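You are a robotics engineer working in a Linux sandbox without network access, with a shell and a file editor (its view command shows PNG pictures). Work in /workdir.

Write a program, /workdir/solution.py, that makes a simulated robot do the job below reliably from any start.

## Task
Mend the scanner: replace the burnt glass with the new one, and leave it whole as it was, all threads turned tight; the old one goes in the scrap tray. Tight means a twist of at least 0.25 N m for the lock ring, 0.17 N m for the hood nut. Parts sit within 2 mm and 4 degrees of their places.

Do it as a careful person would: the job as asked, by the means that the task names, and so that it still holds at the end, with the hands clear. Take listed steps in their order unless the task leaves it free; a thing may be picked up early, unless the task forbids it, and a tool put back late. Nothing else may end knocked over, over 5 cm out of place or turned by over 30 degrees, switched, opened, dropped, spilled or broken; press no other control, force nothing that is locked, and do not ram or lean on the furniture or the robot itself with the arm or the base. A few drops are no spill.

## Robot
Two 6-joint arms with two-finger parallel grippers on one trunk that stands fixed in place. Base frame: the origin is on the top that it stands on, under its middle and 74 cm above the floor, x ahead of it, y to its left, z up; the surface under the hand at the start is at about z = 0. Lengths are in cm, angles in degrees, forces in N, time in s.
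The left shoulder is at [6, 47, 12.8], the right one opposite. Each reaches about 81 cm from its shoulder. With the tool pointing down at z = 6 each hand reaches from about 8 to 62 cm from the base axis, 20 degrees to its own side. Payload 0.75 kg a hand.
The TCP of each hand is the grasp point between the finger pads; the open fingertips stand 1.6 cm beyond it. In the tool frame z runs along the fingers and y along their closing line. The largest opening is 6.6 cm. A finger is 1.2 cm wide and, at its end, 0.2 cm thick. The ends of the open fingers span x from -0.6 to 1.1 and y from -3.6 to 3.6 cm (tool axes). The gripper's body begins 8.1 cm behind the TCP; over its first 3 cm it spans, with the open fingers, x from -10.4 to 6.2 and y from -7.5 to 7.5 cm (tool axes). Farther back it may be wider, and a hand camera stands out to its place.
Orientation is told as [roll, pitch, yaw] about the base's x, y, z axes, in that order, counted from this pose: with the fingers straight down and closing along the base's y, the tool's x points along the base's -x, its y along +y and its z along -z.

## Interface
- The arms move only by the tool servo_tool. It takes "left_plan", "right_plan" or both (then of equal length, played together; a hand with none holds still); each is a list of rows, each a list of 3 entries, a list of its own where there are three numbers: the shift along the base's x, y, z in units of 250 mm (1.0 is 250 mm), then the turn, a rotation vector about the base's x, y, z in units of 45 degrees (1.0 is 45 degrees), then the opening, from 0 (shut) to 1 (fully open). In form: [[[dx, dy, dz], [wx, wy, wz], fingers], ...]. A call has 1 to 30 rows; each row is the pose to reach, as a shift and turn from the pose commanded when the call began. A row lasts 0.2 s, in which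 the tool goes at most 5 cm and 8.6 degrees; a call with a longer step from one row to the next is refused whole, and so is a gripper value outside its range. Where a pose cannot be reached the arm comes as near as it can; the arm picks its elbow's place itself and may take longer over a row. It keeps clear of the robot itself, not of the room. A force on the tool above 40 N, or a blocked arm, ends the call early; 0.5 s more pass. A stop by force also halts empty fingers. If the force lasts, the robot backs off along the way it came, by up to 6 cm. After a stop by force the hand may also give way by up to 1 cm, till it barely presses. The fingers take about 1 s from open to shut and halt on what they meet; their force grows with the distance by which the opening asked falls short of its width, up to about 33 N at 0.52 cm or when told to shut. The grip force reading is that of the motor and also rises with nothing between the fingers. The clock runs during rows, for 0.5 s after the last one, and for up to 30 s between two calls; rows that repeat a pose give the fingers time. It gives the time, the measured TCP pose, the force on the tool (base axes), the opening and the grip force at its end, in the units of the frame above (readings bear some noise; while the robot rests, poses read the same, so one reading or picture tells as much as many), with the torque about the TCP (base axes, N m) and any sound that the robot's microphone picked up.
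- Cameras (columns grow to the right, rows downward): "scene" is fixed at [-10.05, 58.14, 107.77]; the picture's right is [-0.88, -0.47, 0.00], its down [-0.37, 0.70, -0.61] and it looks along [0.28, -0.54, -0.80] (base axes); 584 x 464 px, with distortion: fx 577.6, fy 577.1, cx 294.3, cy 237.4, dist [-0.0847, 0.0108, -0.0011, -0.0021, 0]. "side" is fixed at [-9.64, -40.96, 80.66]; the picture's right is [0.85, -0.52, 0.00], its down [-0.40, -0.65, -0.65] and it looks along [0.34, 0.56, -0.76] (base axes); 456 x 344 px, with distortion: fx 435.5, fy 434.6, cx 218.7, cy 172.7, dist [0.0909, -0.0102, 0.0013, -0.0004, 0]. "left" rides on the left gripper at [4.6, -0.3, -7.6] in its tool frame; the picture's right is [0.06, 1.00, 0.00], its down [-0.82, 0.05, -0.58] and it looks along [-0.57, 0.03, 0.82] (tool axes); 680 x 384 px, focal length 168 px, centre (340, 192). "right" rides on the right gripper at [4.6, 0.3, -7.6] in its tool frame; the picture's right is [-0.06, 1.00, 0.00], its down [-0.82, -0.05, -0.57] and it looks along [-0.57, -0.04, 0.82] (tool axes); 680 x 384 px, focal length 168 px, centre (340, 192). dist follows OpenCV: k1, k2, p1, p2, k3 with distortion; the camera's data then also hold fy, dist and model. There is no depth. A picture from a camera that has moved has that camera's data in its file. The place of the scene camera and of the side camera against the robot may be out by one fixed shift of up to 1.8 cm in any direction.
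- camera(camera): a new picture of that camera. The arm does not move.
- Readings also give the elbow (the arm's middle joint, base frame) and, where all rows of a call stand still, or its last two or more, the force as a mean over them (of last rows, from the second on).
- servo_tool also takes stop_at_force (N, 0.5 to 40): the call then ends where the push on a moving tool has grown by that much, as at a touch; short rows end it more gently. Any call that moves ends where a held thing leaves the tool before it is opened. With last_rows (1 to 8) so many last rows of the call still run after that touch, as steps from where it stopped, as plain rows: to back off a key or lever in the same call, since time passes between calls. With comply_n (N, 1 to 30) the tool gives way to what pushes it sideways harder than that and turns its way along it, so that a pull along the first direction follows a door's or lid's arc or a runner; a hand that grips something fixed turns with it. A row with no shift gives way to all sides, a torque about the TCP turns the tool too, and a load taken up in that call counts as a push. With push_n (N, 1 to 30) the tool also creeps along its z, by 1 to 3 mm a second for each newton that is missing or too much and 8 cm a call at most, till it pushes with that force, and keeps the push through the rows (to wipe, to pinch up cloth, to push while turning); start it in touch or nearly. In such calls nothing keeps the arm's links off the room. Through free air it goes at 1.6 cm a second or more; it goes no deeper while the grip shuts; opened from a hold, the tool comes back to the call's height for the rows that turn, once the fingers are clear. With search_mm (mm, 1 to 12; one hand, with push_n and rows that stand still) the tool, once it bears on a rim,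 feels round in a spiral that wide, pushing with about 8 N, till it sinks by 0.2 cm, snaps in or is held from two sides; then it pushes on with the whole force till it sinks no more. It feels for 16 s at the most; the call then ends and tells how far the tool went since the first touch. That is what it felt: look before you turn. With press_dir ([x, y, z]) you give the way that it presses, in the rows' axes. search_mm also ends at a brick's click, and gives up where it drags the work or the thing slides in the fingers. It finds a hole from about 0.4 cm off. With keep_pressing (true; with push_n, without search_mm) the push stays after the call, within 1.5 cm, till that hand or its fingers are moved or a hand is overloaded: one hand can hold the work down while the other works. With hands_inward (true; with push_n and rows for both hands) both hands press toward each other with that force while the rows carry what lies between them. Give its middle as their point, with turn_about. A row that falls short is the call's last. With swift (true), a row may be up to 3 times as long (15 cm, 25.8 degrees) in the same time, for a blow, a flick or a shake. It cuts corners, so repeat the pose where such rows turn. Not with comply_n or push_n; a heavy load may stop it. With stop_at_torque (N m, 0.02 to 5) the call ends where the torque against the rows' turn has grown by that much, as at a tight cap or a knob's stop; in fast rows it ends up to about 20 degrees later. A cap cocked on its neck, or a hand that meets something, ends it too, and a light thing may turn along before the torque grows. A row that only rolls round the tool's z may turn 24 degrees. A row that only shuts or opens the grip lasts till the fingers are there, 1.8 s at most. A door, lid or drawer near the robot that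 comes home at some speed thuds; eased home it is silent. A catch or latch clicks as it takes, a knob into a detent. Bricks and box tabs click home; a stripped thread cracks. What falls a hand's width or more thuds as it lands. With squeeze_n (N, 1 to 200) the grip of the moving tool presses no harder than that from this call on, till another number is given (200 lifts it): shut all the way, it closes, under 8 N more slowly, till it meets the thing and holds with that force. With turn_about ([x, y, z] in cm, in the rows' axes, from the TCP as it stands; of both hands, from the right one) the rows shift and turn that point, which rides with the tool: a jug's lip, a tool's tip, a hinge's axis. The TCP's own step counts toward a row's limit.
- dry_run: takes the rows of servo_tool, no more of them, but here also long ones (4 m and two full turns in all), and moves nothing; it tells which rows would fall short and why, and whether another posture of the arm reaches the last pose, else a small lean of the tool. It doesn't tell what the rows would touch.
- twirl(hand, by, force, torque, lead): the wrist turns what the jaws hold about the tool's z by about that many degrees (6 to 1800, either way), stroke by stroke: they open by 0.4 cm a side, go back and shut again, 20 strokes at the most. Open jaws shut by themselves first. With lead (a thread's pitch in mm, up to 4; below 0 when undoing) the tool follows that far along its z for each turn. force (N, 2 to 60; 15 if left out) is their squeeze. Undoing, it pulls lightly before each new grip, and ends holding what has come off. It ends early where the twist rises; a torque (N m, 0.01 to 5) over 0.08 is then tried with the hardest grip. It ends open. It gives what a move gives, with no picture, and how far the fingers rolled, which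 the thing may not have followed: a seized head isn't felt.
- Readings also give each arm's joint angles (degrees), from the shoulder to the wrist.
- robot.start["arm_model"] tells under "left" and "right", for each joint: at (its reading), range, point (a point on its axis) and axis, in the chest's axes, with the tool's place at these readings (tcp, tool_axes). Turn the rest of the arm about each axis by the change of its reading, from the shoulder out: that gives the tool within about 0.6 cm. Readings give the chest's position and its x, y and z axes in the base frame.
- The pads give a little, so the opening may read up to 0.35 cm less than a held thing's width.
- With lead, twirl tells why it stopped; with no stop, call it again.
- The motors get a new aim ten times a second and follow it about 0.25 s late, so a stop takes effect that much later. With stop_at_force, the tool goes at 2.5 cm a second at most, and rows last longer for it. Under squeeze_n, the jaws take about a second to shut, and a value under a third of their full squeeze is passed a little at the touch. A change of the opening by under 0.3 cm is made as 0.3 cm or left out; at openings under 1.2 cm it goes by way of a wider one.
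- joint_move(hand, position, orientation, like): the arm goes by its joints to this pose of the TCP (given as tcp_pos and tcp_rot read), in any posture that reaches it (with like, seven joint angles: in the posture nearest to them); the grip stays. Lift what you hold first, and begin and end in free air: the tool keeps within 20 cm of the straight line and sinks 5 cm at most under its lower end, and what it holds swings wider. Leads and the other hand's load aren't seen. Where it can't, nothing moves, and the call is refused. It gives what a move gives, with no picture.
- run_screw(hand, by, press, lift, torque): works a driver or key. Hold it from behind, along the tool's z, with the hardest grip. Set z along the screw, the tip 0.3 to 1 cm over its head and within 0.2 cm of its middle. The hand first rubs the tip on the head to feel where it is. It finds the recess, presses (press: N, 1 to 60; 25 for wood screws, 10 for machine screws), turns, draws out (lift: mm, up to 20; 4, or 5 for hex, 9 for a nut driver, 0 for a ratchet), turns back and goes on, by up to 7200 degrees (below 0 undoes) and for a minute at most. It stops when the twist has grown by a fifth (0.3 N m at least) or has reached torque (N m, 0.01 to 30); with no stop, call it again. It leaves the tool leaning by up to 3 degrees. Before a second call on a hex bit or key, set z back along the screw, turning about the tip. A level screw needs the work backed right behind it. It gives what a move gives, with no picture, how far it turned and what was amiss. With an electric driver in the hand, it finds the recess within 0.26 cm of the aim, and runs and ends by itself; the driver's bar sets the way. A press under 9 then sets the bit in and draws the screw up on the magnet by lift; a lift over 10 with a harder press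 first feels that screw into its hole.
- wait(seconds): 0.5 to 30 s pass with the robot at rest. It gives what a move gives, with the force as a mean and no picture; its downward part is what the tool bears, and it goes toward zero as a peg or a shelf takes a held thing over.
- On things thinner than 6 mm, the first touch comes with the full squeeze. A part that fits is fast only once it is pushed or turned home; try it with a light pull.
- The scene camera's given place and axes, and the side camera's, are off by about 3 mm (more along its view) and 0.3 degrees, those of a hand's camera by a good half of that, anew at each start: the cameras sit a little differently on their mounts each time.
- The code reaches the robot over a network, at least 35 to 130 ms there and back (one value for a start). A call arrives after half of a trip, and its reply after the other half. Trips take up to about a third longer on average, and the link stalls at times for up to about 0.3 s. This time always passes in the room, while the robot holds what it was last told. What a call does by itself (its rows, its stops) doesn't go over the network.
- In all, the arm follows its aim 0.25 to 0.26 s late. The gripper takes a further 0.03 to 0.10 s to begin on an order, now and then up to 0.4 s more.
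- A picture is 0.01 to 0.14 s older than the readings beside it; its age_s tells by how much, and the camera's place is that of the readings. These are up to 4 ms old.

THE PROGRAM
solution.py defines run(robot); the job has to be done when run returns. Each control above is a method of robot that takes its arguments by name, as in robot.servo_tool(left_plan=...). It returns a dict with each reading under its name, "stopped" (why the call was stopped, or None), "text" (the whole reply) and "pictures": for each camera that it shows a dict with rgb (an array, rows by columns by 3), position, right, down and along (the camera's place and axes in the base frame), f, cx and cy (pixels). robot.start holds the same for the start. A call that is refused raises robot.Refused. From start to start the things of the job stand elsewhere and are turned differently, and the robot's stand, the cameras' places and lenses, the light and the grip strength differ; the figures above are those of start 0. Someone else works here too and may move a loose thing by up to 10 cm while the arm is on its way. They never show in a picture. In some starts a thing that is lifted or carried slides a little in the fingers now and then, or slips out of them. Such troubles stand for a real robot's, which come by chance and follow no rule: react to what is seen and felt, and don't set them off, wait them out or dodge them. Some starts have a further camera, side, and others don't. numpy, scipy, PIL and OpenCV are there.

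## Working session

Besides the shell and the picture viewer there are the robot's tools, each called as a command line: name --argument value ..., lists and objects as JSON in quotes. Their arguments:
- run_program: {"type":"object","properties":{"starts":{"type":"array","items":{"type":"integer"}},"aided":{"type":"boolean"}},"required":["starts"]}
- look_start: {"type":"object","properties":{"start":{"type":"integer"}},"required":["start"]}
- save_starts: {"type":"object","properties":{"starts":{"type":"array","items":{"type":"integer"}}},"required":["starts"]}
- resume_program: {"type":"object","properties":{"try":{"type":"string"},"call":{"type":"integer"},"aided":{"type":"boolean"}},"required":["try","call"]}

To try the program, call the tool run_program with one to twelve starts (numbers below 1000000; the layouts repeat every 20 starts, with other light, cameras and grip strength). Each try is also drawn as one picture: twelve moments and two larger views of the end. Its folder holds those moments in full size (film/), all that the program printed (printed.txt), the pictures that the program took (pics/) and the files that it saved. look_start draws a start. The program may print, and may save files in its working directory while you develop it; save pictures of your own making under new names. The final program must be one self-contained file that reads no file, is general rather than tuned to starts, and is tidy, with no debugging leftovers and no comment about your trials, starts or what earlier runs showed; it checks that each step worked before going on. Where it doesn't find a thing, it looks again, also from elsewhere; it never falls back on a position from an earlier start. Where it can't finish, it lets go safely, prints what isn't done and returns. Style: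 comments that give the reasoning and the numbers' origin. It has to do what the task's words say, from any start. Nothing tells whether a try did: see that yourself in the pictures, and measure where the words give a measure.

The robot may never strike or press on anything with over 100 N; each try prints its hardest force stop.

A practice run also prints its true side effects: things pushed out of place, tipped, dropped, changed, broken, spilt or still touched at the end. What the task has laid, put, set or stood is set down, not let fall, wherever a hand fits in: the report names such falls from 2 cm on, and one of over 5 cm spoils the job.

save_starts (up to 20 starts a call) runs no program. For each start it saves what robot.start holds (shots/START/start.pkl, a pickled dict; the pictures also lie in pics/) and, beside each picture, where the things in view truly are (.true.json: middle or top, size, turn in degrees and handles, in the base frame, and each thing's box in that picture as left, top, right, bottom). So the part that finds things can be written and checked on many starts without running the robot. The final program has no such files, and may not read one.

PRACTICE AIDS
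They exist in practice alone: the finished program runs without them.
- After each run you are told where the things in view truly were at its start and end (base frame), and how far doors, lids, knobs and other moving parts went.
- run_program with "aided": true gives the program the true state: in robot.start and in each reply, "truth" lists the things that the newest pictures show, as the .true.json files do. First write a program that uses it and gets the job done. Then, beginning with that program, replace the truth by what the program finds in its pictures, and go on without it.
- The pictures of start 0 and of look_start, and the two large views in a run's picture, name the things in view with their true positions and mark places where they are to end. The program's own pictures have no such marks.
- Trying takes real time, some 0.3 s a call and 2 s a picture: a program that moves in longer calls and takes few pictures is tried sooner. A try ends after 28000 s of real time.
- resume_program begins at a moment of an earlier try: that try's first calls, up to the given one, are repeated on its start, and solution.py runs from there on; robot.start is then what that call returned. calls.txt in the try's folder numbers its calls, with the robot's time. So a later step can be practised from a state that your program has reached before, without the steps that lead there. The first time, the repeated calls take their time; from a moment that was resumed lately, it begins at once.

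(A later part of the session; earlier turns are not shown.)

View /workdir/tmp/m.png

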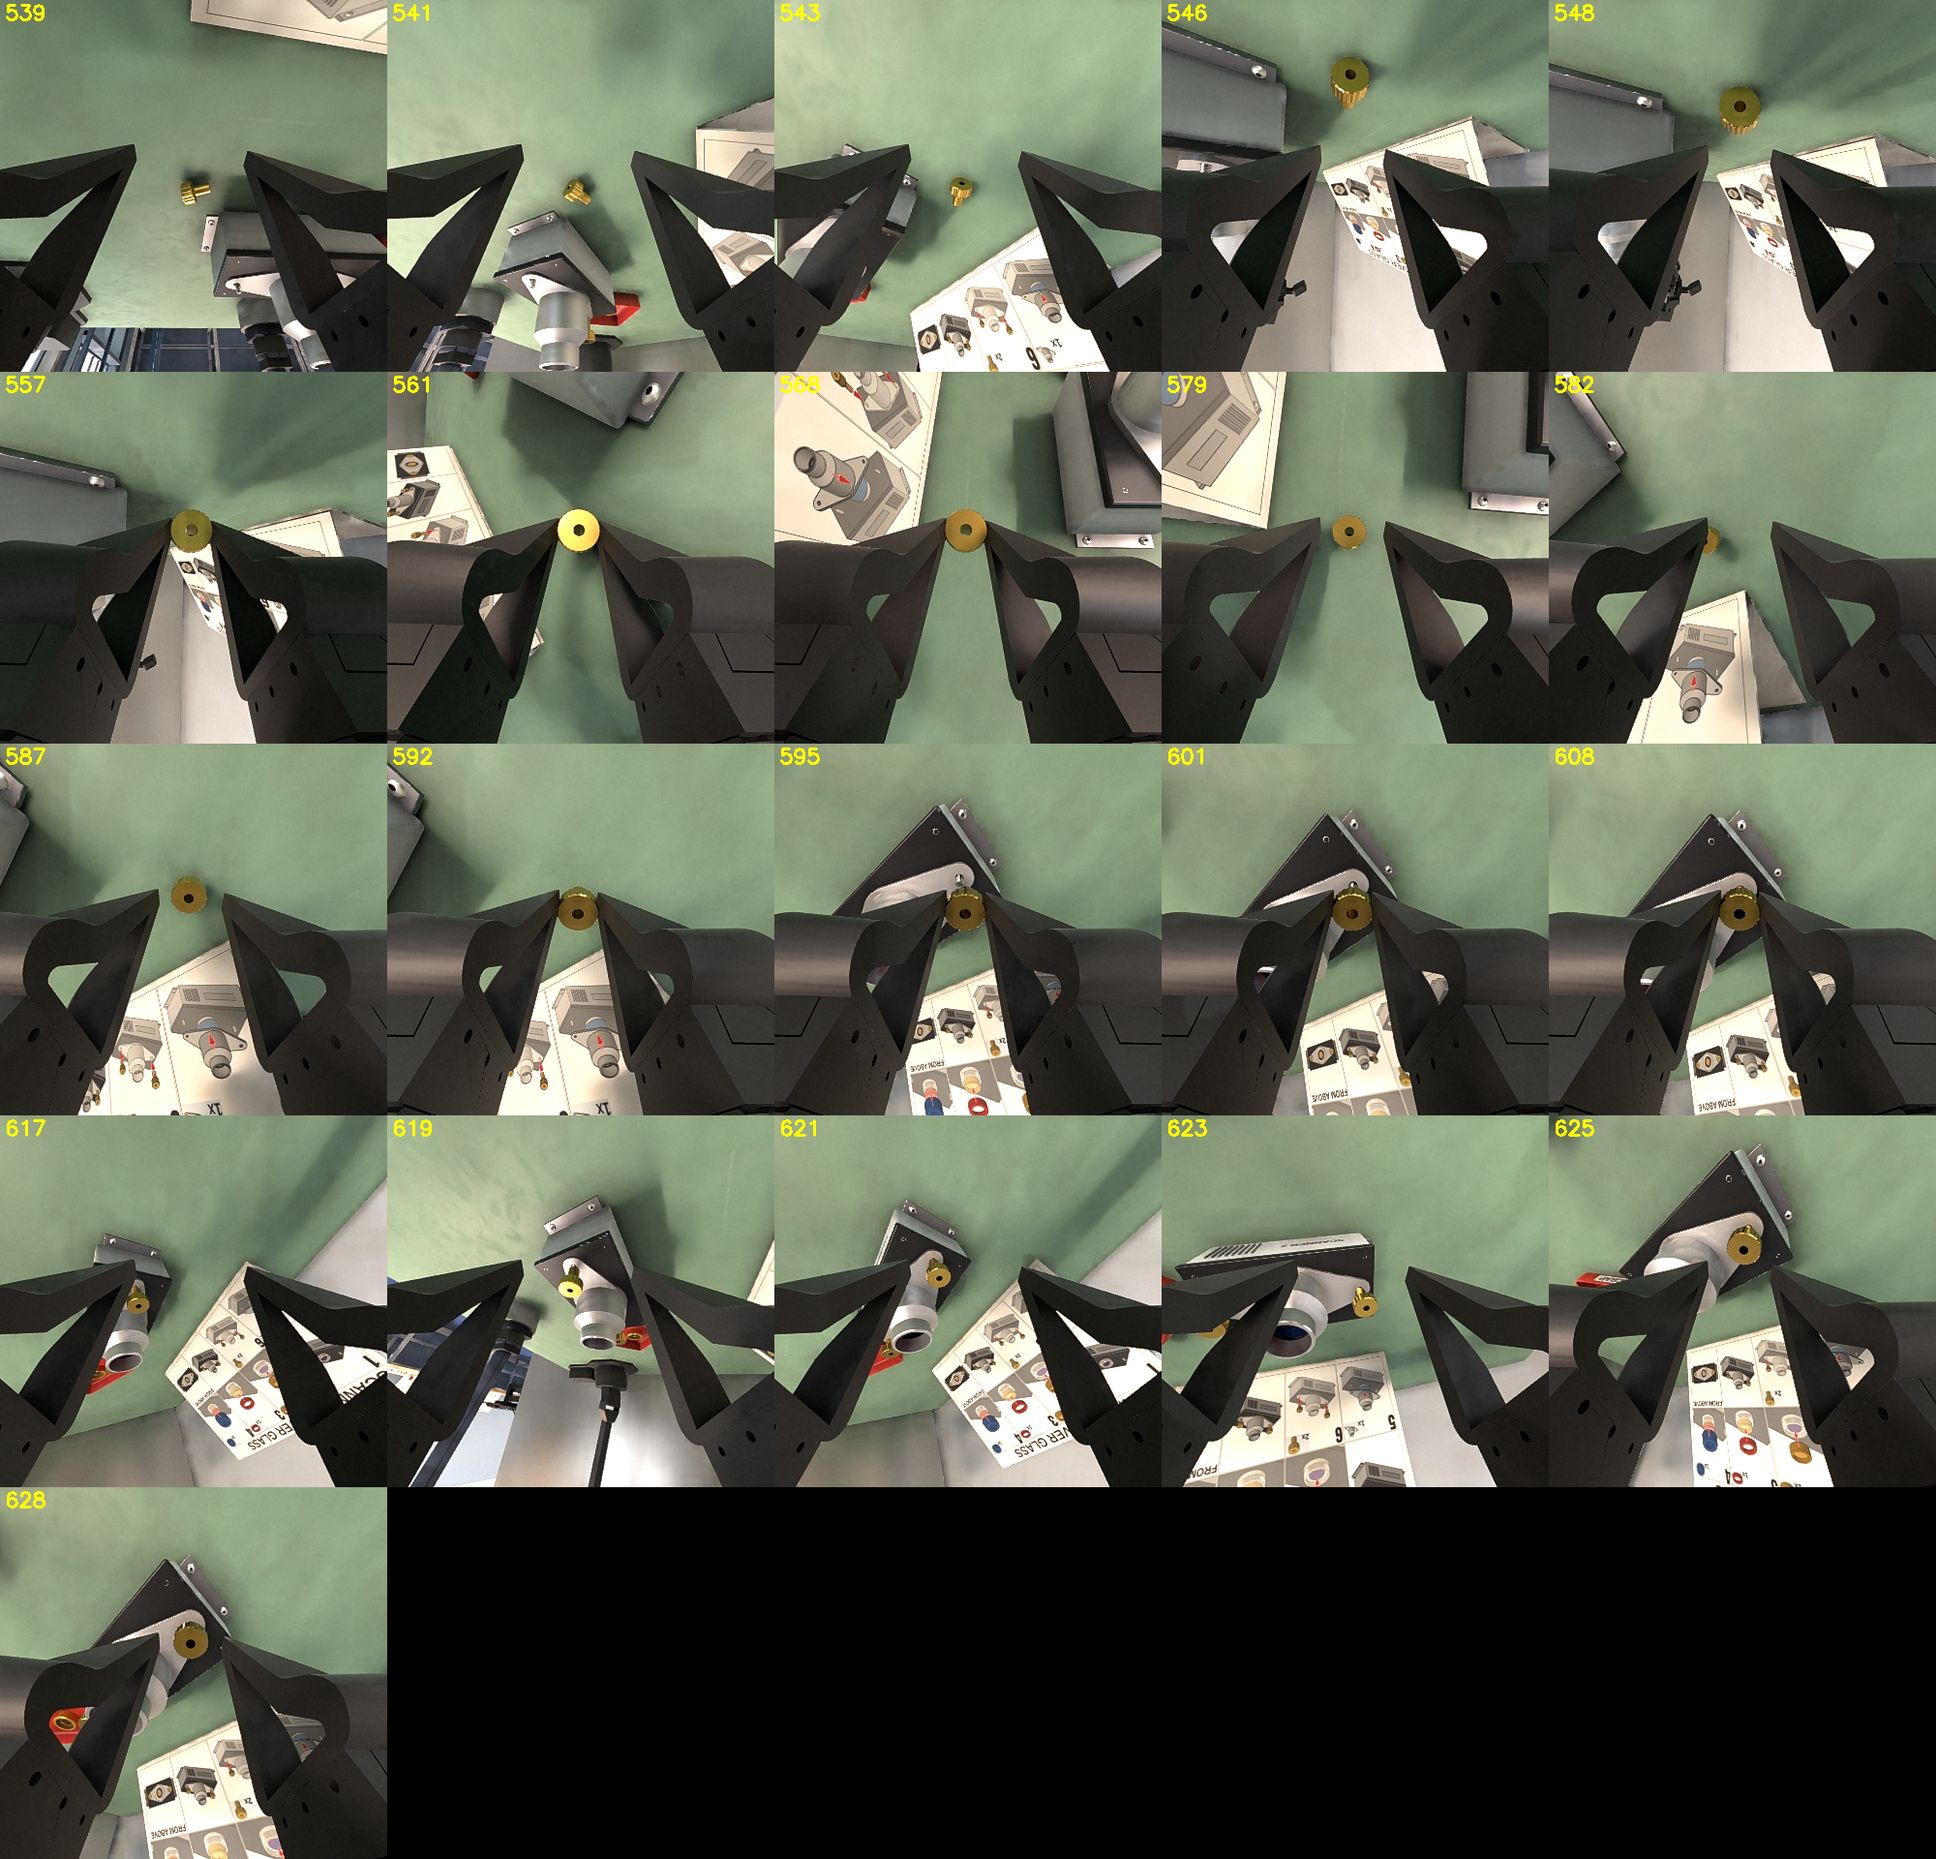

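```bash
cd /workdir; ls; wc -l src/*.py; cat src/c_arm.py
```

```text
ba0.py
build.sh
ctx.sh
e1.py
exp_base.py
final.sh
fing.py
kin.py
lg.sh
mont.py
pics
runs
shots
solution.py
src
src_018
src_025
src_032
start0
t1.py
t2.py
t3.py
t4.py
t5.py
tmp
v0.py
   157 src/a_geom.py
   186 src/b_view.py
   248 src/c_arm.py
   110 src/d_survey.py
   133 src/dev.py
     1 src/e0.py
     1 src/e1.py
     7 src/e10.py
     4 src/e11.py
    59 src/e2.py
    35 src/e3.py
    66 src/e4.py
    86 src/e5.py
    14 src/e6.py
    35 src/e7.py
    38 src/e8.py
     8 src/e9.py
   202 src/e_parts.py
   247 src/f_room.py
   673 src/g_hand.py
   245 src/h_job.py
  2555 total


# ---------------------------------------------------------------------------------------- The arms

class Arm:
    """One arm.  It keeps its command in joint angles and makes up for the joints' friction."""

    # A moving joint trails its command by about this much (the low ends of measured values,
    # since too much would overshoot).
    FRICTION = np.array([0.22, 0.6, 0.33, 0.1, 0.08, 0.3])
    ROLL = 160.0                              # the wrist rolls 175 degrees each way
    EASY = [10.0, 70.0, 0.0, 100.0]           # the middle four joints, with the arm half out and the tool down
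    BENT = 30.0                               # the elbow is straight at a reading of 11 degrees

    def __init__(self, robot, side, survey):
        self.robot, self.side, self.survey = robot, side, survey
        start = robot.start
        self.chain = Chain(start["arm_model"][side], np.array(start["chest position"]), start["chest axes"])
        self.roll_sense = np.sign(self.chain.axes[5, 2])
        self.mount = None                     # the camera's pose in the tool frame
        self.opening = start[side + "_gripper_width"]
        self.load = np.zeros(6)               # the share of the command that friction is holding back
        self.note(start)
        self.unlock_elbow()
        # Rows count from the command, which is not told: it points straight down, at a round heading.
        command = self.chain.inverse(self.read_tcp, facing(round(yaw_of(self.read_axes) / 5) * 5), self.q)
        self.command = self.q if command is None else command
        self.sag = self.command - self.q

    def unlock_elbow(self):
        """A stretched arm has fallen short of its command.  Draw it in, to a command that is known."""
        for draw in (7, 11, 15):
            if self.q[2] < self.BENT:
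                goal = self.read_tcp + spin(self.bearing(self.read_tcp)) @ [-draw, 0, 2]
                like = np.insert(np.r_[self.q[0], self.EASY, self.q[5]], 2, 0.0)
                with suppress(self.robot.Refused):
                    self.note(self.robot.joint_move(hand=self.side, position=list(goal), orientation=[0, 0, 0],
                                                    like=list(like)))

    def note(self, reply):
        """Keep this arm's readings from a reply."""
        def get(name):
            return np.array(reply[f"{self.side}_{name}"])

        self.read_tcp = get("tcp_pos")
        self.read_axes = Rotation.from_euler("xyz", get("tcp_rot"), degrees=True).as_matrix() @ DOWN
        self.force, self.torque = get("wrist_force"), get("wrist_torque")
        self.width = float(get("gripper_width"))
        q = get("joint angles")[Chain.REAL]
        # The pose is read more finely than the joint angles.
        fine = self.chain.inverse(self.read_tcp, self.read_axes, q)
        self.q = q if fine is None else fine

    def pose(self):
        """True TCP and tool axes, as far as the pictures have told."""
        return self.chain.forward(self.q + self.survey.offsets(self.side))[:2]

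    def camera(self, errors):
        """The hand camera's place and axes, given the errors of the joints and of its own turn."""
        tcp, axes, _ = self.chain.forward(self.q + errors[:6])
        tips, turned = tcp + TIP * axes[:, 2], axes @ rot(errors[6:])   # the fingertips fix its place
        return tips + turned @ (self.mount[0] - TIP * UP), turned @ self.mount[1]

    def look(self):
        """A view from the hand camera.  The first one also finds how that is mounted."""
        picture = self.robot.camera(camera=self.side)["pictures"][self.side]
        if self.mount is None:
            self.mount = camera_mount(picture, self.side, self.width)
        if self.mount is None:
            raise Trouble(f"the {self.side} camera does not show its fingers")
        view = View(picture, *self.camera(self.survey.errors(self.side)))
        view.hidden = finger_mask(picture, self.mount, self.width)
        return view

    def rows(self, commands, openings):
        """Joint commands as a plan for servo_tool, whose units are 25 cm and 45 degrees."""
        tcp, axes, _ = self.chain.forward(self.command)
        rows, before = [], np.zeros(3)
        for command, opening in zip(commands, openings):
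            to, to_axes, _ = self.chain.forward(command)
            turn = rotvec(to_axes @ axes.T)
            if length(turn - before) > 180:   # count on past half a turn
                turn *= 1 - 360 / length(turn)
            rows.append([list((to - tcp) / 25), list(turn / 45), min(opening / FULL_OPEN, 1.0)])
            before = turn
        return {self.side + "_plan": rows}

    def send(self, commands, openings=None, **options):
        """Play joint commands, one a row.  Tells whether a stop that was asked for ended them."""
        openings = openings or [self.opening] * len(commands)
        for first in range(0, len(commands), 30):
            batch = slice(first, first + 30)
            reply = self.robot.servo_tool(**self.rows(commands[batch], openings[batch]), **options)
            self.note(reply)
            self.opening = openings[batch][-1]
            if reply["stopped"]:
                # After a stop the robot's command stands where the arm is.
                self.command, self.load = self.q + self.sag, np.zeros(6)
                if "stop_at_torque" in options and "torque" in reply["stopped"]:
                    return True
                raise Trouble(reply["stopped"])
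            for command in commands[batch]:
                self.load = np.clip(self.load + command - self.command, -self.FRICTION, self.FRICTION)
                self.command = np.array(command)
        return False

    def follow(self, path, opening=None, free=True):
        """Go through joint angles (as read), leading each joint by its friction.

        In free air, what is left of the gap to the command is the arm's sag.  The longer
        the way, the more that tells."""
        commands, load = [], self.load
        before = self.q if free else self.command - self.sag - load
        travel = np.abs(path[-1] - before)[:5].max()
        for q in path:
            moving = np.abs(q - before) > 0.02
            load = np.where(moving, np.sign(q - before) * self.FRICTION, load)
            before = np.where(moving, q, before)
            commands.append(q + self.sag + load)
        self.send(commands + commands[-1:], opening and [opening] * (len(commands) + 1))
        if free:
            self.sag += min(0.6 + 0.02 * travel, 1.0) * (self.command - self.q - self.load - self.sag)

    def bearing(self, point):
        return heading_of(point - self.chain.shoulder)

    def roll_for(self, tcp, axes):
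        """How far the tool is turned against the arm's own heading, counter-clockwise from above."""
        return wrap(yaw_of(axes) - self.bearing(tcp))

    def joints_for(self, tcp, axes):
        """Joint angles (as read) that truly give a pose, or None."""
        near = np.r_[self.chain.at[0], self.EASY, self.chain.at[5]]
        near[0] += (self.bearing(tcp) - self.bearing(self.chain.tcp)) * np.sign(self.chain.axes[0, 2])
        near[5] += (self.roll_for(tcp, axes) - self.roll_for(self.chain.tcp, self.chain.tool)) * self.roll_sense
        q = self.chain.inverse(tcp, axes, near)
        return None if q is None else q - self.survey.offsets(self.side)

    def reaches(self, tcp, axes):
        """Whether a pose leaves all joints some room, and neither the elbow nor the wrist is nearly straight."""
        q, (low, high) = self.joints_for(tcp, axes), self.chain.limits.T
        return q is not None and q[2] > self.BENT and q[4] > 20 and bool(((low + 5 < q) & (q < high - 5)).all())

    def polar(self, point):
        """Bearing, distance from the shoulder's axis, and height."""
        return np.array([self.bearing(point), length((point - self.chain.shoulder)[:2]), point[2]])

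    def unpolar(self, bearing, radius, height):
        return np.r_[self.chain.shoulder[:2], height] + spin(bearing) @ [radius, 0, 0]

    def line(self, start, end, speed):
        """Poses along an arc round the shoulder that starts and ends gently.  The wrist rolls evenly.

        In its middle it goes `speed` cm or 6.5 degrees a row, which is 1.5 times its mean
        and leaves a margin to the 8.6 degrees that a row may turn."""
        (now, now_axes), (tcp, axes) = start, end
        first, change = self.polar(now), self.polar(tcp) - self.polar(now)
        turn = change[0] + self.roll_for(tcp, axes) - self.roll_for(now, now_axes)
        lean = rotvec(axes @ (spin(turn) @ now_axes).T)
        way = length(change * [np.radians(first[1] + max(change[1], 0)), 1, 1])
        count = int(np.ceil(1.5 * max(way / speed, (abs(turn) + length(lean)) / 6.5, 0.6)))
        times = np.arange(1, count + 1) / count
        return [(self.unpolar(*first + t * change), rot(t * lean) @ spin(t * turn) @ now_axes)
                for t in times ** 2 * (3 - 2 * times)]

    def trace(self, poses, opening=None, free=True):
        path = [self.joints_for(*pose) for pose in poses]
        if any(q is None for q in path):
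            raise Trouble(f"the {self.side} arm is too short")
        self.follow(path, opening, free)

    def move(self, tcp, axes, opening=None, speed=3.5, free=True):
        self.trace(self.line(self.pose(), (tcp, axes), speed), opening, free)

    def miss(self, point, axes, tip):
        """How far a point of the tool (`tip`) and its axes are from their aim, and the joints' effect on both."""
        tcp, now_axes, jacobian = self.chain.forward(self.q + self.survey.offsets(self.side))
        lever = now_axes @ tip
        jacobian[:3] += np.radians(np.cross(jacobian[3:].T, lever)).T
        return np.r_[point - tcp - lever, rotvec(axes @ now_axes.T)], jacobian

    def settle(self, point, axes, tip=(0.0, 0.0, 0.0), within=0.07, height=0.25):
        """Bring a point of the tool to a place, with the tool's axes within a degree.

        The big joints stick and then jump by a millimetre, so the last correction is left
        to the wrist, at the price of a slight lean."""
        scale, stress = 1 / np.array([within, within, height, 1.0, 1.0, 0.8]), np.array([5, 5, 1, 1, 1, 1])
        for _ in range(5):
            error, jacobian = self.miss(point, axes, tip)
            error *= scale
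            if np.abs(error).max() < 1:
                return
            for joints in ([3, 4, 5], [0, 3, 4, 5], [1, 2, 3, 4, 5], [0, 1, 2, 3, 4, 5]):
                effect = jacobian[:, joints] * scale[:, None]
                step = np.zeros(6)
                step[joints] = np.linalg.lstsq(effect * stress[:, None], error * stress, rcond=None)[0]
                if np.abs(error - effect @ step[joints]).max() < 0.8:
                    break
            self.follow([self.q + step * k for k in np.linspace(0, 1, 2 + int(np.abs(step).max() / 2))[1:]])

    def lower(self, point, axes, tip):
        """Lower a point of the tool in small steps until it is at a place, or rests on something (then True).

        The big joints keep their direction, and so their friction; the wrist alone steers."""
        aim, lag, calm, steered = self.command - self.sag - self.load, 0.0, None, False
        error, jacobian = self.miss(point, axes, tip)
        most = np.array([0.25, 0.25, 1.0])                        # of steering in one step: x, y and yaw
        while (gap := -error[2]) > 0.15:
            steered = length(error[:2]) > 0.12 and not steered    # far off the line: steer first
            step = 0.0 if steered else 0.3
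            aim = aim + self.rise(-step)
            aim[3:] += 0.8 * np.linalg.solve(jacobian[[0, 1, 5], 3:], np.clip(error[[0, 1, 5]], -most, most))
            self.follow([aim], free=False)
            error, jacobian = self.miss(point, axes, tip)
            sunk = gap + error[2]
            lag += step - sunk
            calm = calm or max(self.force[2], 2.0)                # the force that friction alone shows
            # The arm is a spring of some 25 N a centimetre, so this lag is a push of about 10 N.
            if step and (lag > 0.38 and sunk < 0.13 or self.force[2] > calm + 6):
                return True
        return False

    def grip(self, opening, **options):
        """Take all push out of the command (friction keeps the arm where it is), then work the fingers."""
        self.send([self.q + self.sag] * 3, [self.opening, self.opening, opening], **options)
        self.load = np.zeros(6)

    def rise(self, height):
        """The change of the joints that lifts the tool by a little."""
        jacobian = self.chain.forward(self.q + self.survey.offsets(self.side))[2]
        return np.linalg.solve(jacobian, [0, 0, height, 0, 0, 0])

    @property
    def roll(self):
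        return self.q[5] * self.roll_sense

    def stroke(self, angle, rise=0.0, pace=23.0, **options):
        """Roll the wrist by `pace` degrees a row, counter-clockwise from above for a positive angle, while rising."""
        change = self.rise(rise)
        change[5] += angle * self.roll_sense

        def rows(pace):
            return [self.command + change * share for share in np.linspace(0, 1, 2 + int(abs(angle) / pace))[1:]]

        try:
            return self.send(rows(pace), **options)
        except self.robot.Refused:            # only a pure roll may go faster than 8.6 degrees a row
            return self.send(rows(8.0), **options)
```

```bash
cd /workdir; cat src/g_hand.py
```

```text
# ---------------------------------------------------------------------------------------- The hands

PITCH = 0.1                                   # both threads rise by a millimetre a turn
LEANS = (-52.0, 38.0)                         # farther, and the camera or the gripper's back nears the table
PAD = 0.35                                    # the middle of a fingertip, along the tool's x
SQUARE, RIGHTING, LIFTING, PINCHING = range(4)        # ways to take a part; see Hand.grasp


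def gripper(opening):
    """Points on the outside of the gripper, in the tool frame: fingers, their rail, the camera and the wrist.

    The fingers' sizes are those of their outline in the pictures, the others those of the data sheet."""
    sections = (0.2, TIP, (-0.2, 1.0)), (1.0, 0.0, (-0.8, 1.2)), (1.9, -2.0, (-1.5, 1.6)), (3.2, -4.0, (-2.2, 2.0))
    fingers = [[x, side * (opening / 2 + thick), z] for side in (-1, 1) for thick, z, span in sections for x in span]
    rail = [[x, y, z] for x in (-3, 4) for y in (-7.5, -3.5, 0, 3.5, 7.5) for z in (-6, -11)]
    body = [[x, y, z] for x, z in ((6.2, -8), (6.2, -14), (-7, -8), (-10.4, -8), (-12, -14)) for y in (-2.5, 2.5)]
    return np.vstack([fingers, rail, body, circle([0, 0, -21], 5, 8)])


def fingertip_height(tcp, axes):
    return tcp[2] + (FINGER[:2] @ axes[2]).min()


class Rover(Arm):
    """An arm that sees, and finds its way between things."""

    def __init__(self, robot, side, room):
        super().__init__(robot, side, room.survey)
        self.room = room
        self.held = None                      # the part in the fingers,
        self.tip = self.hold = None           # its foot and axes in the tool frame,
        self.taken = None                     # and what they were when it last came to rest there
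        self.surveyed = False                 # whether the errors of this arm's joints are known
        self.edges = 0                        # how many edges of the scanner the last picture showed

    # Seeing

    def measure(self, part, view, foot, turned, spread, search, frame=np.eye(3)):
        """Fit a part's pose to a view.

        Against the scanner's edges, a part's outline lies 0.08 cm too far towards the camera's side."""
        bias = 0.08 * self.pose()[1][:, 0]
        foot, turned, found = part.shape.fit(view, foot + bias, turned, [*spread, 3.0], search, frame)
        return foot - bias, turned, found

    def see(self, margin=0.0):
        """A picture.  It corrects the pose of the load in the fingers, and of the hand over the scanner."""
        view = self.look()
        tcp, axes = self.pose()
        if self.held:
            self.see_load(view, tcp, axes)
            for body in self.held.shape.bodies:
                view.cover(view.hidden, (body @ self.hold.T + self.tip) @ axes.T + tcp)
        self.edges = 0
        if self.surveyed and self.room.over_scanner(tcp, margin):
            self.edges = self.survey.update(view, self, self.room.on_scanner())
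        return view

    def see_load(self, view, tcp, axes):
        """Find how the load sits.  The pads fix it but for sliding between them and tipping about their closing line.

        One picture tells depth and tilt poorly, so it is trusted with them only when the load has moved."""
        self.check_width(self.held)
        for moved, spread in ((False, [0.12, 0.05, 0.2, 0.5, 1.5]), (True, [0.5, 0.1, 0.5, 1.0, 8.0])):
            tip, hold = self.taken
            foot, turned, found = self.measure(self.held, view, tcp + axes @ tip, axes @ hold, spread, 15, axes)
            if found > 0.3:
                self.tip, self.hold = axes.T @ (foot - tcp), axes.T @ turned
                if moved:
                    self.taken = self.tip, self.hold
            if found > 0.6 and length(self.tip - tip) < 0.4:
                return
        if found <= 0.3:
            raise Trouble(f"the {self.held.name} does not show in the fingers")

    def check_width(self, part):
        if not self.spans(part):
            raise Trouble(f"the fingers do not hold the {part.name}")

    def spans(self, part):
        """Whether the opening suits a part.  The pads give by up to 0.35 cm."""
        return -0.5 < self.width - 2 * part.shape.radius < 0.3

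    def foot(self):
        """Where the load's foot is."""
        tcp, axes = self.pose()
        return tcp + axes @ self.tip

    # Finding a way

    def outline(self, poses, opening):
        """Points on the gripper and its load at some poses."""
        points = gripper(max(opening, self.width * bool(self.held)))
        if self.held:
            points = np.vstack([points, self.held.shape.points[::5] @ self.hold.T + self.tip])
        return np.array([points @ axes.T + tcp for tcp, axes in poses])

    def elbow_clear(self, tcp, axes):
        """With the wrist drawn in, the arm leans back towards the wall.  Its elbow stands out by 3 cm."""
        if self.polar(tcp - 20 * axes[:, 2])[1] > 32 or self.room.walls.foot is None:
            return True
        q = self.joints_for(tcp, axes)
        return q is not None and self.room.walls.distance(self.chain.elbow(q)) > 5.5

    def within_reach(self, tcp, axes):
        """A pose, drawn in or out as far as the arm's length and its elbow ask."""
        outward = spin(self.bearing(tcp))[:, 0]
        for _ in range(12):
            if self.polar(tcp)[1] > 35 and not self.reaches(tcp, axes):
                tcp = tcp - outward
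            elif not self.elbow_clear(tcp, axes):
                tcp = tcp + outward
            else:
                break
        return tcp, axes

    def strain(self, points):
        """How far points lie outside of the ring, 24 to 48 cm from the shoulder, in which the arm moves well."""
        return np.maximum(np.abs(np.linalg.norm((points - self.chain.shoulder)[:, :2], axis=1) - 36) - 12, 0)

    def near_itself(self, tcp):
        return self.polar(tcp)[1] < 25 or length(tcp[:2]) < 20

    def permitted(self, poses):
        """Near its own stand and mast, the robot has the last word on where the hand may go."""
        path = [self.joints_for(*pose) for pose in poses[::-1][::1 + len(poses) // 28][::-1]]     # 30 rows at most
        if any(q is None for q in path):
            return False
        return "robot's body" not in self.robot.dry_run(**self.rows(path, [self.opening] * len(path)))["text"]

    def allowed(self, tcp, axes):
        """Whether the robot lets the hand be at a pose, asked by a way that keeps off the mast."""
        if not self.near_itself(tcp):
            return True
        here = self.pose()
        aside = [self.unpolar(self.bearing(at), 28.0, 22.0) for at in (here[0], tcp)]
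        stops = [here, (aside[0], here[1]), (aside[1], axes), self.within_reach(tcp + 10 * UP, axes), (tcp, axes)]
        return self.permitted([pose for leg in zip(stops, stops[1:]) for pose in self.line(*leg, 4.0)])

    def route(self, start, end, level, pull):
        """Poses from one to another, rising to a level and bowing towards the shoulder; or None."""
        stops = [self.within_reach(np.r_[at[:2], level], turned) if level > at[2] else (at, turned)
                 for at, turned in (start, end)]
        if pull:
            half = self.line(*stops, 1.0)
            at, turned = half[len(half) // 2]
            stops.insert(1, self.within_reach(self.unpolar(*self.polar(at) * [1, 1 - pull, 1]), turned))
        if any(self.joints_for(*stop) is None for stop in stops):
            return None
        legs = [(a, b) for a, b in zip([start] + stops, stops + [end])
                if length(a[0] - b[0]) + length(a[1] - b[1]) > 1e-6]
        return [start] + [pose for leg in legs for pose in self.line(*leg, 3.0)]

    def travel(self, tcp, axes, opening=None):
        """Go to a pose in free air, by the lowest way that has room.  The highest passes over the leaflet."""
        start, wide, ways = self.pose(), max(self.opening, opening or 0.0), []
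        for level, pull in product((0, 8, 12, 16, 20, 30), (0.0, 0.25, -0.2, 0.5)):
            poses = self.route(start, (tcp, axes), level, pull)
            if poses is None:
                continue
            free = self.room.clearance(self.outline(poses, wide))
            if free.min() < min(0.5, free[0], free[-1]) or not all(self.elbow_clear(*pose) for pose in poses[3::2]):
                continue
            # The ends may lie close to things; from there on the gap has to grow to 2.5 cm,
            # which covers the errors of the fixed cameras and the arm's lag.
            run = np.r_[0, np.cumsum([length(b[0] - a[0]) for a, b in zip(poses, poses[1:])])]
            wanted = np.minimum(2.5, np.minimum(free[0] + 0.3 * run, free[-1] + 0.3 * (run[-1] - run)))
            lack = np.max(wanted - free)
            if lack >= 0.05:
                ways.append((lack + 0.01 * run[-1], poses[1:]))
            elif self.go(poses[1:], opening):
                return
        if not any(self.go(poses, opening) for _, poses in sorted(ways, key=lambda way: way[0])):
            raise Trouble(f"the {self.side} hand finds no free way")

    def go(self, poses, opening):
        """Follow some poses, unless the robot objects."""
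        if any(self.near_itself(tcp) for tcp, _ in poses) and not self.permitted(poses):
            return False
        if poses:
            self.trace(poses, opening)
        return True

    def lookout(self, turn, radius=28.0, height=31.0):
        """A pose in front of the shoulder, turned towards the table's middle; by default above the leaflet."""
        heading = turn if self.side == "right" else -turn
        return self.unpolar(heading, radius, height), facing(heading)

    def rest(self):
        """Get out of the way of the other hand and of the fixed cameras."""
        if length(self.pose()[0] - self.lookout(10)[0]) > 3:
            self.travel(*self.lookout(10))

    def stance(self, options, lift, opening, *but, least=0.5):
        """Of some poses, the one with the most room that the arm reaches, also higher up by `lift`; or None.

        Where there is room enough, little roll and little lean count."""
        if not options:
            return None
        lifted = [(tcp + lift * UP, axes) for tcp, axes in options]
        free = np.minimum(*(self.room.clearance(self.outline(poses, opening), *but) for poses in (options, lifted)))
        merit = [min(gap, 2.5) - abs(self.roll_for(*pose)) / 200 - tilt_of(-pose[1]) / 20
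                 for gap, pose in zip(free, options)]
        for k in np.argsort(merit)[::-1]:
            if (free[k] > least and self.reaches(*options[k]) and self.reaches(*lifted[k])
                    and self.elbow_clear(*lifted[k]) and self.allowed(*options[k])):
                return options[k]
        return None

    def take_bearings(self):
        """Find the errors of this arm's joints from two good pictures of the scanner, taken over its near end."""
        middle, good = self.survey.place([0, 0, 0]), 0
        ends = self.survey.place([[0, -STUD_Y, 0], [0, STUD_Y, 0]])
        end = min(ends, key=lambda end: length(end - self.chain.shoulder))
        stations = (0.7, 18, 45), (0.7, 17, -45), (1.0, 17, 0), (0.5, 19, 70), (0.5, 19, -70), (1.1, 20, 20)
        for share, height, turn in stations:
            pose = self.within_reach(middle + share * (end - middle) + height * UP,
                                     facing(heading_of(middle - end) + turn))
            if not self.allowed(*pose):
                continue
            self.travel(*pose)
            if self.surveyed:
                self.see(margin=10.0)
            else:                             # the edges are too far off to follow, so the whole top is matched first
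                view, yaws = self.look(), self.survey.state[2] + np.arange(-12, 13, 2)
                score, foot, axes = match(view, SCANNER_PROBES[1:], yaws, near=middle)
                self.edges = self.survey.update(view, self, self.room.on_scanner(), (foot, axes)) if score > 0.15 else 0
            self.surveyed |= self.edges >= 3
            good += self.edges >= 3
            if good == 2:
                return
        self.surveyed = False
        raise Trouble(f"the {self.side} camera does not make out the scanner")

    def viewpoints(self, middle):
        """Up to three poses, as close as there is room for, that show a place from 6 cm or more apart."""
        chosen = []
        for height, back in ((6, 6), (9, 7), (8, 0), (13, 8), (13, 0), (18, 10)):
            options = [(middle + facing(yaw) @ [back, 0, -height], facing(yaw)) for yaw in range(0, 360, 30)]
            while len(chosen) < 3:
                options = [(tcp, axes) for tcp, axes in options
                           if all(length(tcp - at + (axes - turned) @ self.mount[0]) > 6 for at, turned in chosen)]
                pose = self.stance(options, 0.0, FULL_OPEN, least=2.0)
                if pose is None:
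                    break
                chosen.append(pose)
        return sorted(chosen, key=lambda pose: self.roll_for(*pose))


class Hand(Rover):
    """An arm that takes, puts and screws parts."""

    # Taking

    def headings(self, part, foot, turned):
        """The headings at which the fingers may close on a part."""
        if 12 < tilt_of(turned) < 168:        # across its axis
            return heading_of(turned[:, 2]) + np.array([0, 180])
        if part.grasp:
            return [yaw_of(turned) + part.grasp[0]]
        if self.room.on_seat(part, foot):     # along a diagonal, from the outside, the camera sees the most edges
            return [self.survey.state[2] + yaw for yaw in (-135, -45, 45, 135) if yaw * part.seat[1] <= 0]
        return range(0, 360, 15)

    @staticmethod
    def bite(part, foot, turned, yaw, lean):
        """The pose that has a part's waist between the fingertips, and those clear of what it lies on."""
        axes, shape = facing(yaw, lean), part.shape
        waist = foot + shape.waist * turned[:, 2]
        if abs(lean) <= 10 and tilt_of(turned) < 12:      # a thread has to lie on the wrist's axis
            return waist - axes @ [0 if part.tight else PAD, 0, part.grip - shape.waist], axes
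        across = (shape.points @ turned.T + foot - waist) @ axes[:, 1]
        tcp = waist - axes @ [PAD, -(across.min() + across.max()) / 2, TIP - 0.6]
        return tcp + max(foot[2] + shape.bottom(turned) + 0.15 - fingertip_height(tcp, axes), 0) * UP, axes

    def grasp(self, part, foot, turned, way=SQUARE):
        """The best pose to take a part that is at a pose, or None.

        A SQUARE grip can put it on its seat.  A RIGHTING one leans towards its top, so that leaning
        back turns it up by as much as a right angle.  A LIFTING one can carry it elsewhere.
        A PINCHING one comes from any side that the opening allows, and is good for sliding it only."""
        options, yaws, opening = [], self.headings(part, foot, turned), part.opening
        if way == PINCHING:
            opening, points = part.wide, part.shape.points @ turned.T
< truncated lines 287-393 >
...f.stance(options, lift, self.held.opening, *but, least=least)

    def ferry(self, tcp, axes):
        """Carry the load to a pose.  It goes down or up beside the scanner, and is low while it travels and turns."""
        ends = sorted([self.pose(), (tcp, axes)], key=lambda pose: pose[0][2])
        (low, _), (high, turned) = ends
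        if self.room.over_scanner(high, 1.0) and not self.room.over_scanner(low, 1.0):
            height = 2.3 - (turned @ self.tip)[2] - self.held.shape.bottom(turned @ self.hold)
            spots = np.vstack([circle([*high[:2], height], radius) for radius in range(7, 18, 2)])
            # The high stretch counts threefold, since a part is safer near the table.
            cost = 3 * np.linalg.norm((spots - high)[:, :2], axis=1) + np.linalg.norm((spots - low)[:, :2], axis=1)
            direct = 3 * length((high - low)[:2]) + 0.1 * abs(self.roll_for(*ends[0]) - self.roll_for(*ends[1]))
            free = self.room.clearance(self.outline([(spot, turned) for spot in spots], self.opening))
            for k in np.argsort(cost):
                if cost[k] > direct - 3:
                    break
                if free[k] > 2.5 and self.stance([(spots[k], turned)], high[2] - height, self.opening):
                    self.travel(spots[k], turned)
                    break
        self.travel(tcp, axes)

    # Putting

    def let_go(self):
        """Open, rise clear of the part, and look at it."""
        part, turned = self.held, self.pose()[1] @ self.hold
        part.foot, part.axes, self.held = self.foot(), turned, None
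        part.dropped = tilt_of(turned) > 15   # laid on its side, it may roll
        if not part.dropped:
            part.axes = aligning(turned[:, 2], UP) @ turned
        self.withdraw(part)
        if not part.dropped:
            self.behold(part, self.see(), 0.4, 12)

    def withdraw(self, part, opening=None):
        """Open, and rise until the fingertips are well over a part."""
        self.grip(opening or part.opening)
        tcp, axes = self.pose()
        self.room.things()
        self.move(tcp + (part.top() - fingertip_height(tcp, axes) + 1.2) * UP, axes, speed=1.0)

    def laying(self, yaws=range(0, 360, 15)):
        """Tool axes that set the load down upright or, if that takes too much lean, on its side or head.

        A part rocks onto its face by itself from 8 degrees off."""
        upright = lean_for(self.hold[:, 2])
        leans = upright - np.sign(upright) * np.array([0, 90, 180])
        lean = next(np.clip(lean, *LEANS) for lean in leans if LEANS[0] - 8 < lean < LEANS[1] + 8)
        return [facing(yaw, lean) for yaw in yaws]

    def set_down(self, spot, yaw):
        """Lower the load until it rests on a spot, whose height is known to a centimetre, and let go."""
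        axes = self.laying([yaw])[0]
        foot = spot - self.held.shape.bottom(axes @ self.hold) * UP
        self.move(foot + 0.9 * UP - axes @ self.tip, axes, speed=1.5)
        if not self.lower(foot - 1.2 * UP, axes, self.tip) or self.foot()[2] > foot[2] + 0.8:
            raise Trouble(f"the {self.held.name} does not come to rest")
        self.let_go()

    def park(self, partner=None):
        """Set the load down on the nearest free spot of the table from which a hand can take it further."""
        part, turns, taker = self.held, self.laying(), partner or self
        lying = tilt_of(turns[0] @ self.hold) > 45
        spots = self.room.free_places(part)
        # A short way is best, but behind the robot and within 20 cm of its mast it is cramped.
        strain = np.array([self.strain(spots), taker.strain(spots)])
        cost = (np.linalg.norm(spots - self.foot(), axis=1) + 2 * strain.sum(0)
                + 2 * np.maximum(-spots[:, 0], 0) + 2 * np.maximum(20 - np.linalg.norm(spots, axis=1), 0))
        spots = spots[[k for k in np.argsort(cost) if strain[:, k].max() < 10]]
        gaps = self.room.clearance(spots[:, None] + UP) - part.shape.girth
        for least in (3.5, 2.5, 1.5):
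            for spot in spots[gaps > least]:
                foot = spot - part.shape.bottom(turns[0] @ self.hold) * UP
                pose = self.carry(foot, turns, 4.0, least=least)
                if pose and taker.grasp(part, foot, pose[1] @ self.hold, RIGHTING if lying else SQUARE):
                    self.ferry(pose[0] + 2.3 * UP, pose[1])
                    self.see()
                    self.set_down(spot, yaw_of(pose[1]))
                    return
        raise Trouble(f"there is no room for the {part.name}")

    def discard(self):
        """Lay the load on the middle of the tray's floor, 0.4 above the table, once the tray is seen under it."""
        tray = self.room.tray
        for _ in range(4):
            pose = self.carry(tray.foot + 0.4 * UP, self.laying(), 5.0, tray)
            if pose is None:
                raise Trouble(f"the {self.side} hand cannot get at the tray")
            self.ferry(pose[0] + 5.0 * UP, pose[1])
            score, foot, axes = self.room.spot(tray, self.see())
            tray.lost = score < 0.35          # the fingers and their load hide up to half of it
            if tray.lost:
                break
            moved, tray.foot, tray.axes = length(foot - tray.foot), foot, axes
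            if moved < 1.2:
                self.set_down(foot + 0.4 * UP, yaw_of(pose[1]))
                return
        raise Trouble("the tray is not where it was")

    def insert(self):
        """Put the load on its seat, start its thread if it has one, and keep the fingers on it."""
        part, seat = self.held, self.survey.place(self.held.seat)

        def axes_at(yaw):
            if part.shape is HOOD:            # its ears have to meet the studs
                return self.survey.axes @ self.hold.T
            return facing(yaw, 0.0 if part.tight else lean_for(self.hold[:, 2]))

        lift = part.gates[0] + 1.2 - part.seat[2]
        pose = self.carry(seat, [axes_at(yaw) for yaw in self.headings(part, seat, self.survey.axes)], lift,
                          *self.room.bed(part, seat))
        if pose is None:
            raise Trouble(f"the {self.side} hand cannot bring the {part.name} to its seat")
        yaw = yaw_of(pose[1])
        self.ferry(pose[0] + lift * UP, pose[1])
        self.see()
        self.settle(self.survey.place(part.seat) + lift * UP, axes_at(yaw), self.tip, within=0.15, height=0.4)
        # A picture is taken just over each gate.  Only a thread needs a push, to start.
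        heights = [gate + 0.45 for gate in part.gates] + [part.seat[2] - (0.8 if part.tight else 0.1)]
        # The fits have about 0.1 cm of play.  After two landings on a rim, the aim goes a little to the sides.
        for aside in [np.zeros(3)] * 2 + [*circle([0, 0, 0], 0.09, 3), *-circle([0, 0, 0], 0.15, 3)]:
            if not self.square():
                raise Trouble(f"the {part.name} sits askew in the fingers")
            for height in heights:
                if self.foot()[2] > height + 0.15:
                    rests = self.lower(self.survey.place([*part.seat[:2], height]) + aside, axes_at(yaw), self.tip)
                    self.see()
                    if rests:
                        break
            home = self.foot()[2] < part.seat[2] + 0.3 and tilt_of(self.pose()[1] @ self.hold) < 6
            if home and (not part.tight or self.start_thread()):
                return
            self.move(self.pose()[0] + 0.9 * UP, axes_at(yaw), speed=0.8, free=False)
        raise Trouble(f"the {part.name} does not go onto its seat")

    def leave_seated(self):
        """Let go of a part on its seat, and see that it sits.  One picture tells its distance only roughly."""
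        part = self.held
        self.let_go()
        off = part.foot - self.survey.place(part.seat)
        ray = part.foot - self.camera(self.survey.errors(self.side))[0]
        along = off @ ray / length(ray)
        if length(off - along * ray / length(ray)) > 0.17 or abs(along) > 0.4 or tilt_of(part.axes) > 6:
            part.dropped = True
            raise Trouble(f"the {part.name} does not sit right")
        part.mounted = True

    # Threads

    def regrip(self, part, roll):
        """Let go of a part on its thread, roll back, and take it again with the wrist on its axis."""
        if self.opening != part.opening:
            self.grip(part.opening)
        self.stroke(roll - self.roll)
        self.settle(self.survey.place(part.place) + part.grip * UP, facing(yaw_of(self.pose()[1])),
                    within=0.08, height=0.2)
        self.grip(0.0, squeeze_n=part.squeeze)
        self.check_width(part)

    def turn(self, part, angle, **options):
        """Turn a part along its thread.  Tells whether a stop ended that."""
        roll = self.roll
        stopped = self.stroke(angle, PITCH * angle / 360, **options)
        part.place[2] = np.clip(part.place[2] + PITCH * (self.roll - roll) / 360, part.tight, part.seat[2])
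        return stopped

    def comes_off(self):
        """Try the part with a light pull, of about 10 N.  A free one rises by more than half of the command."""
        height = self.pose()[0][2]
        self.follow([self.q + self.rise(0.4)], free=False)
        return self.pose()[0][2] > height + 0.17

    def unscrew(self, part):
        """Undo a part stroke by stroke, and end holding it."""
        for _ in range(14):                   # twice what the longer thread takes
            self.regrip(part, -self.ROLL)
            self.turn(part, 2 * self.ROLL)
            if self.comes_off():
                part.foot, part.axes = self.pose()[0] - part.grip * UP, np.eye(3)
                return
        raise Trouble(f"the {part.name} does not come off")

    def start_thread(self):
        """Turn the load, which is pressed on its seat.  Tells whether the thread now holds it."""
        part = self.held
        part.place[2] = part.seat[2]
        self.turn(part, -self.ROLL - self.roll, pace=15.0)
        if not self.comes_off():
            part.mounted, self.held = True, None
        return part.mounted

    def twist(self, part):
        """The torque about a part's axis."""
        return self.torque[2] + np.cross(self.pose()[0] - self.survey.place(part.place), self.force)[2] / 100

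    def nip_up(self, part):
        """Turn a snug part on in small steps.  Tells whether it got tight.

        The wrist's own friction adds up to 0.1 N m to the readings, and they scatter by 0.03.  Two of them
        have to pass the twist asked for by a good margin; ten will do without, where the fingers slip."""
        twists = []
        while len(twists) < 20 and self.roll > -self.ROLL - 5:
            self.turn(part, -4.0)
            twists.append(self.twist(part) - 0.1)
            for count, margin in ((2, 1.4), (10, 1.0)):
                if len(twists) >= count and np.mean(twists[-count:]) > margin * part.twist:
                    return True
        return False

    def tighten(self, part):
        """Run a part down its thread and turn it tight.  Each stroke leaves 30 degrees of the roll for that."""
        for _ in range(14):
            self.regrip(part, self.ROLL)
            # The stop acts a quarter second late, so the last turn is slow.
            pace = 5.0 if part.place[2] - part.tight < 1.2 * PITCH else 14.0
            if tight := self.turn(part, 30 - 2 * self.ROLL, pace=pace, stop_at_torque=0.1) and self.nip_up(part):
                break
        self.withdraw(part)
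        if not tight or part.place[2] - part.tight > 1.5 * PITCH:
            part.mounted = False              # it will be taken off and put on afresh
            raise Trouble(f"the {part.name} " + ("jams before its thread's end" if tight else "does not get tight"))

    # After a mishap

    def examine(self, part):
        """Tell how a fallen part lies, from pictures taken close by from several sides."""
        views = []
        for pose in self.viewpoints(part.middle()):
            self.travel(*pose, FULL_OPEN)
            views.append(self.room.without(self.see(), self.room.doubles(part)))
        score, foot, axes = part.shape.identify(views, part.middle())
        if score < 0.3:
            part.lost = True
            part.decoys.append(part.foot)
            raise Trouble(f"what looked like the {part.name} is something else")
        middle, floor = foot + axes @ part.shape.centre, self.room.floor(foot)
        if part.shape in (GLASS, BURNT) and tilt_of(axes) > 90:      # a glass is the same either way up
            axes = axes @ rot([0, 180, 0])
        if axes[:, 1] @ part.axes[:, 1] < 0:                         # of two headings that look alike, keep the nearer
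            axes = axes @ spin(180)
        # What is within 15 degrees of upright and half a centimetre of the floor stands on it.
        flat = aligning(axes[:, 2], np.sign(axes[2, 2]) * UP) @ axes
        lowest = middle[2] - (flat @ part.shape.centre)[2] + part.shape.bottom(flat)
        if abs(axes[2, 2]) > 0.96 and lowest < floor + 0.5:
            axes = flat
        foot = middle - axes @ part.shape.centre
        if foot[2] + part.shape.bottom(axes) < floor + 0.5:
            foot[2] = floor - part.shape.bottom(axes)
        part.foot, part.axes, part.dropped, part.decoys = foot, axes, False, []

    def abandon(self):
        """Set the load down right where it is."""
        if part := self.held:
            self.lower(self.foot() * [1, 1, 0] - 3 * UP, self.pose()[1], self.tip)
            self.let_go()
            part.dropped = True

    def recover(self):
        """Get empty and clear, setting down what is still held."""
        part = self.held
        if part:
            self.note(self.robot.wait(seconds=1.0))       # emptied fingers take a second to shut
        tcp, axes = self.pose()
        if part and self.spans(part):
            foot = self.foot()
            at_thread = part.tight and self.room.on_seat(part, foot) and foot[2] < part.gates[-1] + 0.3
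            if not at_thread or self.comes_off():
                if foot[2] < 2 or self.room.over_scanner(foot) and foot[2] < part.gates[0] + 0.8:
                    self.move(tcp + self.lift_for(part, foot) * UP, axes, speed=0.8, free=False)
                self.park()
                return
            part.mounted, self.held = True, None          # its thread holds it
        elif part:                                        # it has slipped out, and will be looked for below
            part.foot, part.axes, self.held = self.foot(), axes @ self.hold, None
            part.lost = part.dropped = True
            if not self.room.over_scanner(part.foot):
                part.foot[2] = 0.0
        if self.opening < 1:
            self.grip(min(self.width + 1.5, FULL_OPEN))
        if tcp[2] < 16:                                   # up there the fingertips clear the hood
            self.move(tcp + min(4.0, 16 - tcp[2]) * UP, axes, speed=1.0)
```

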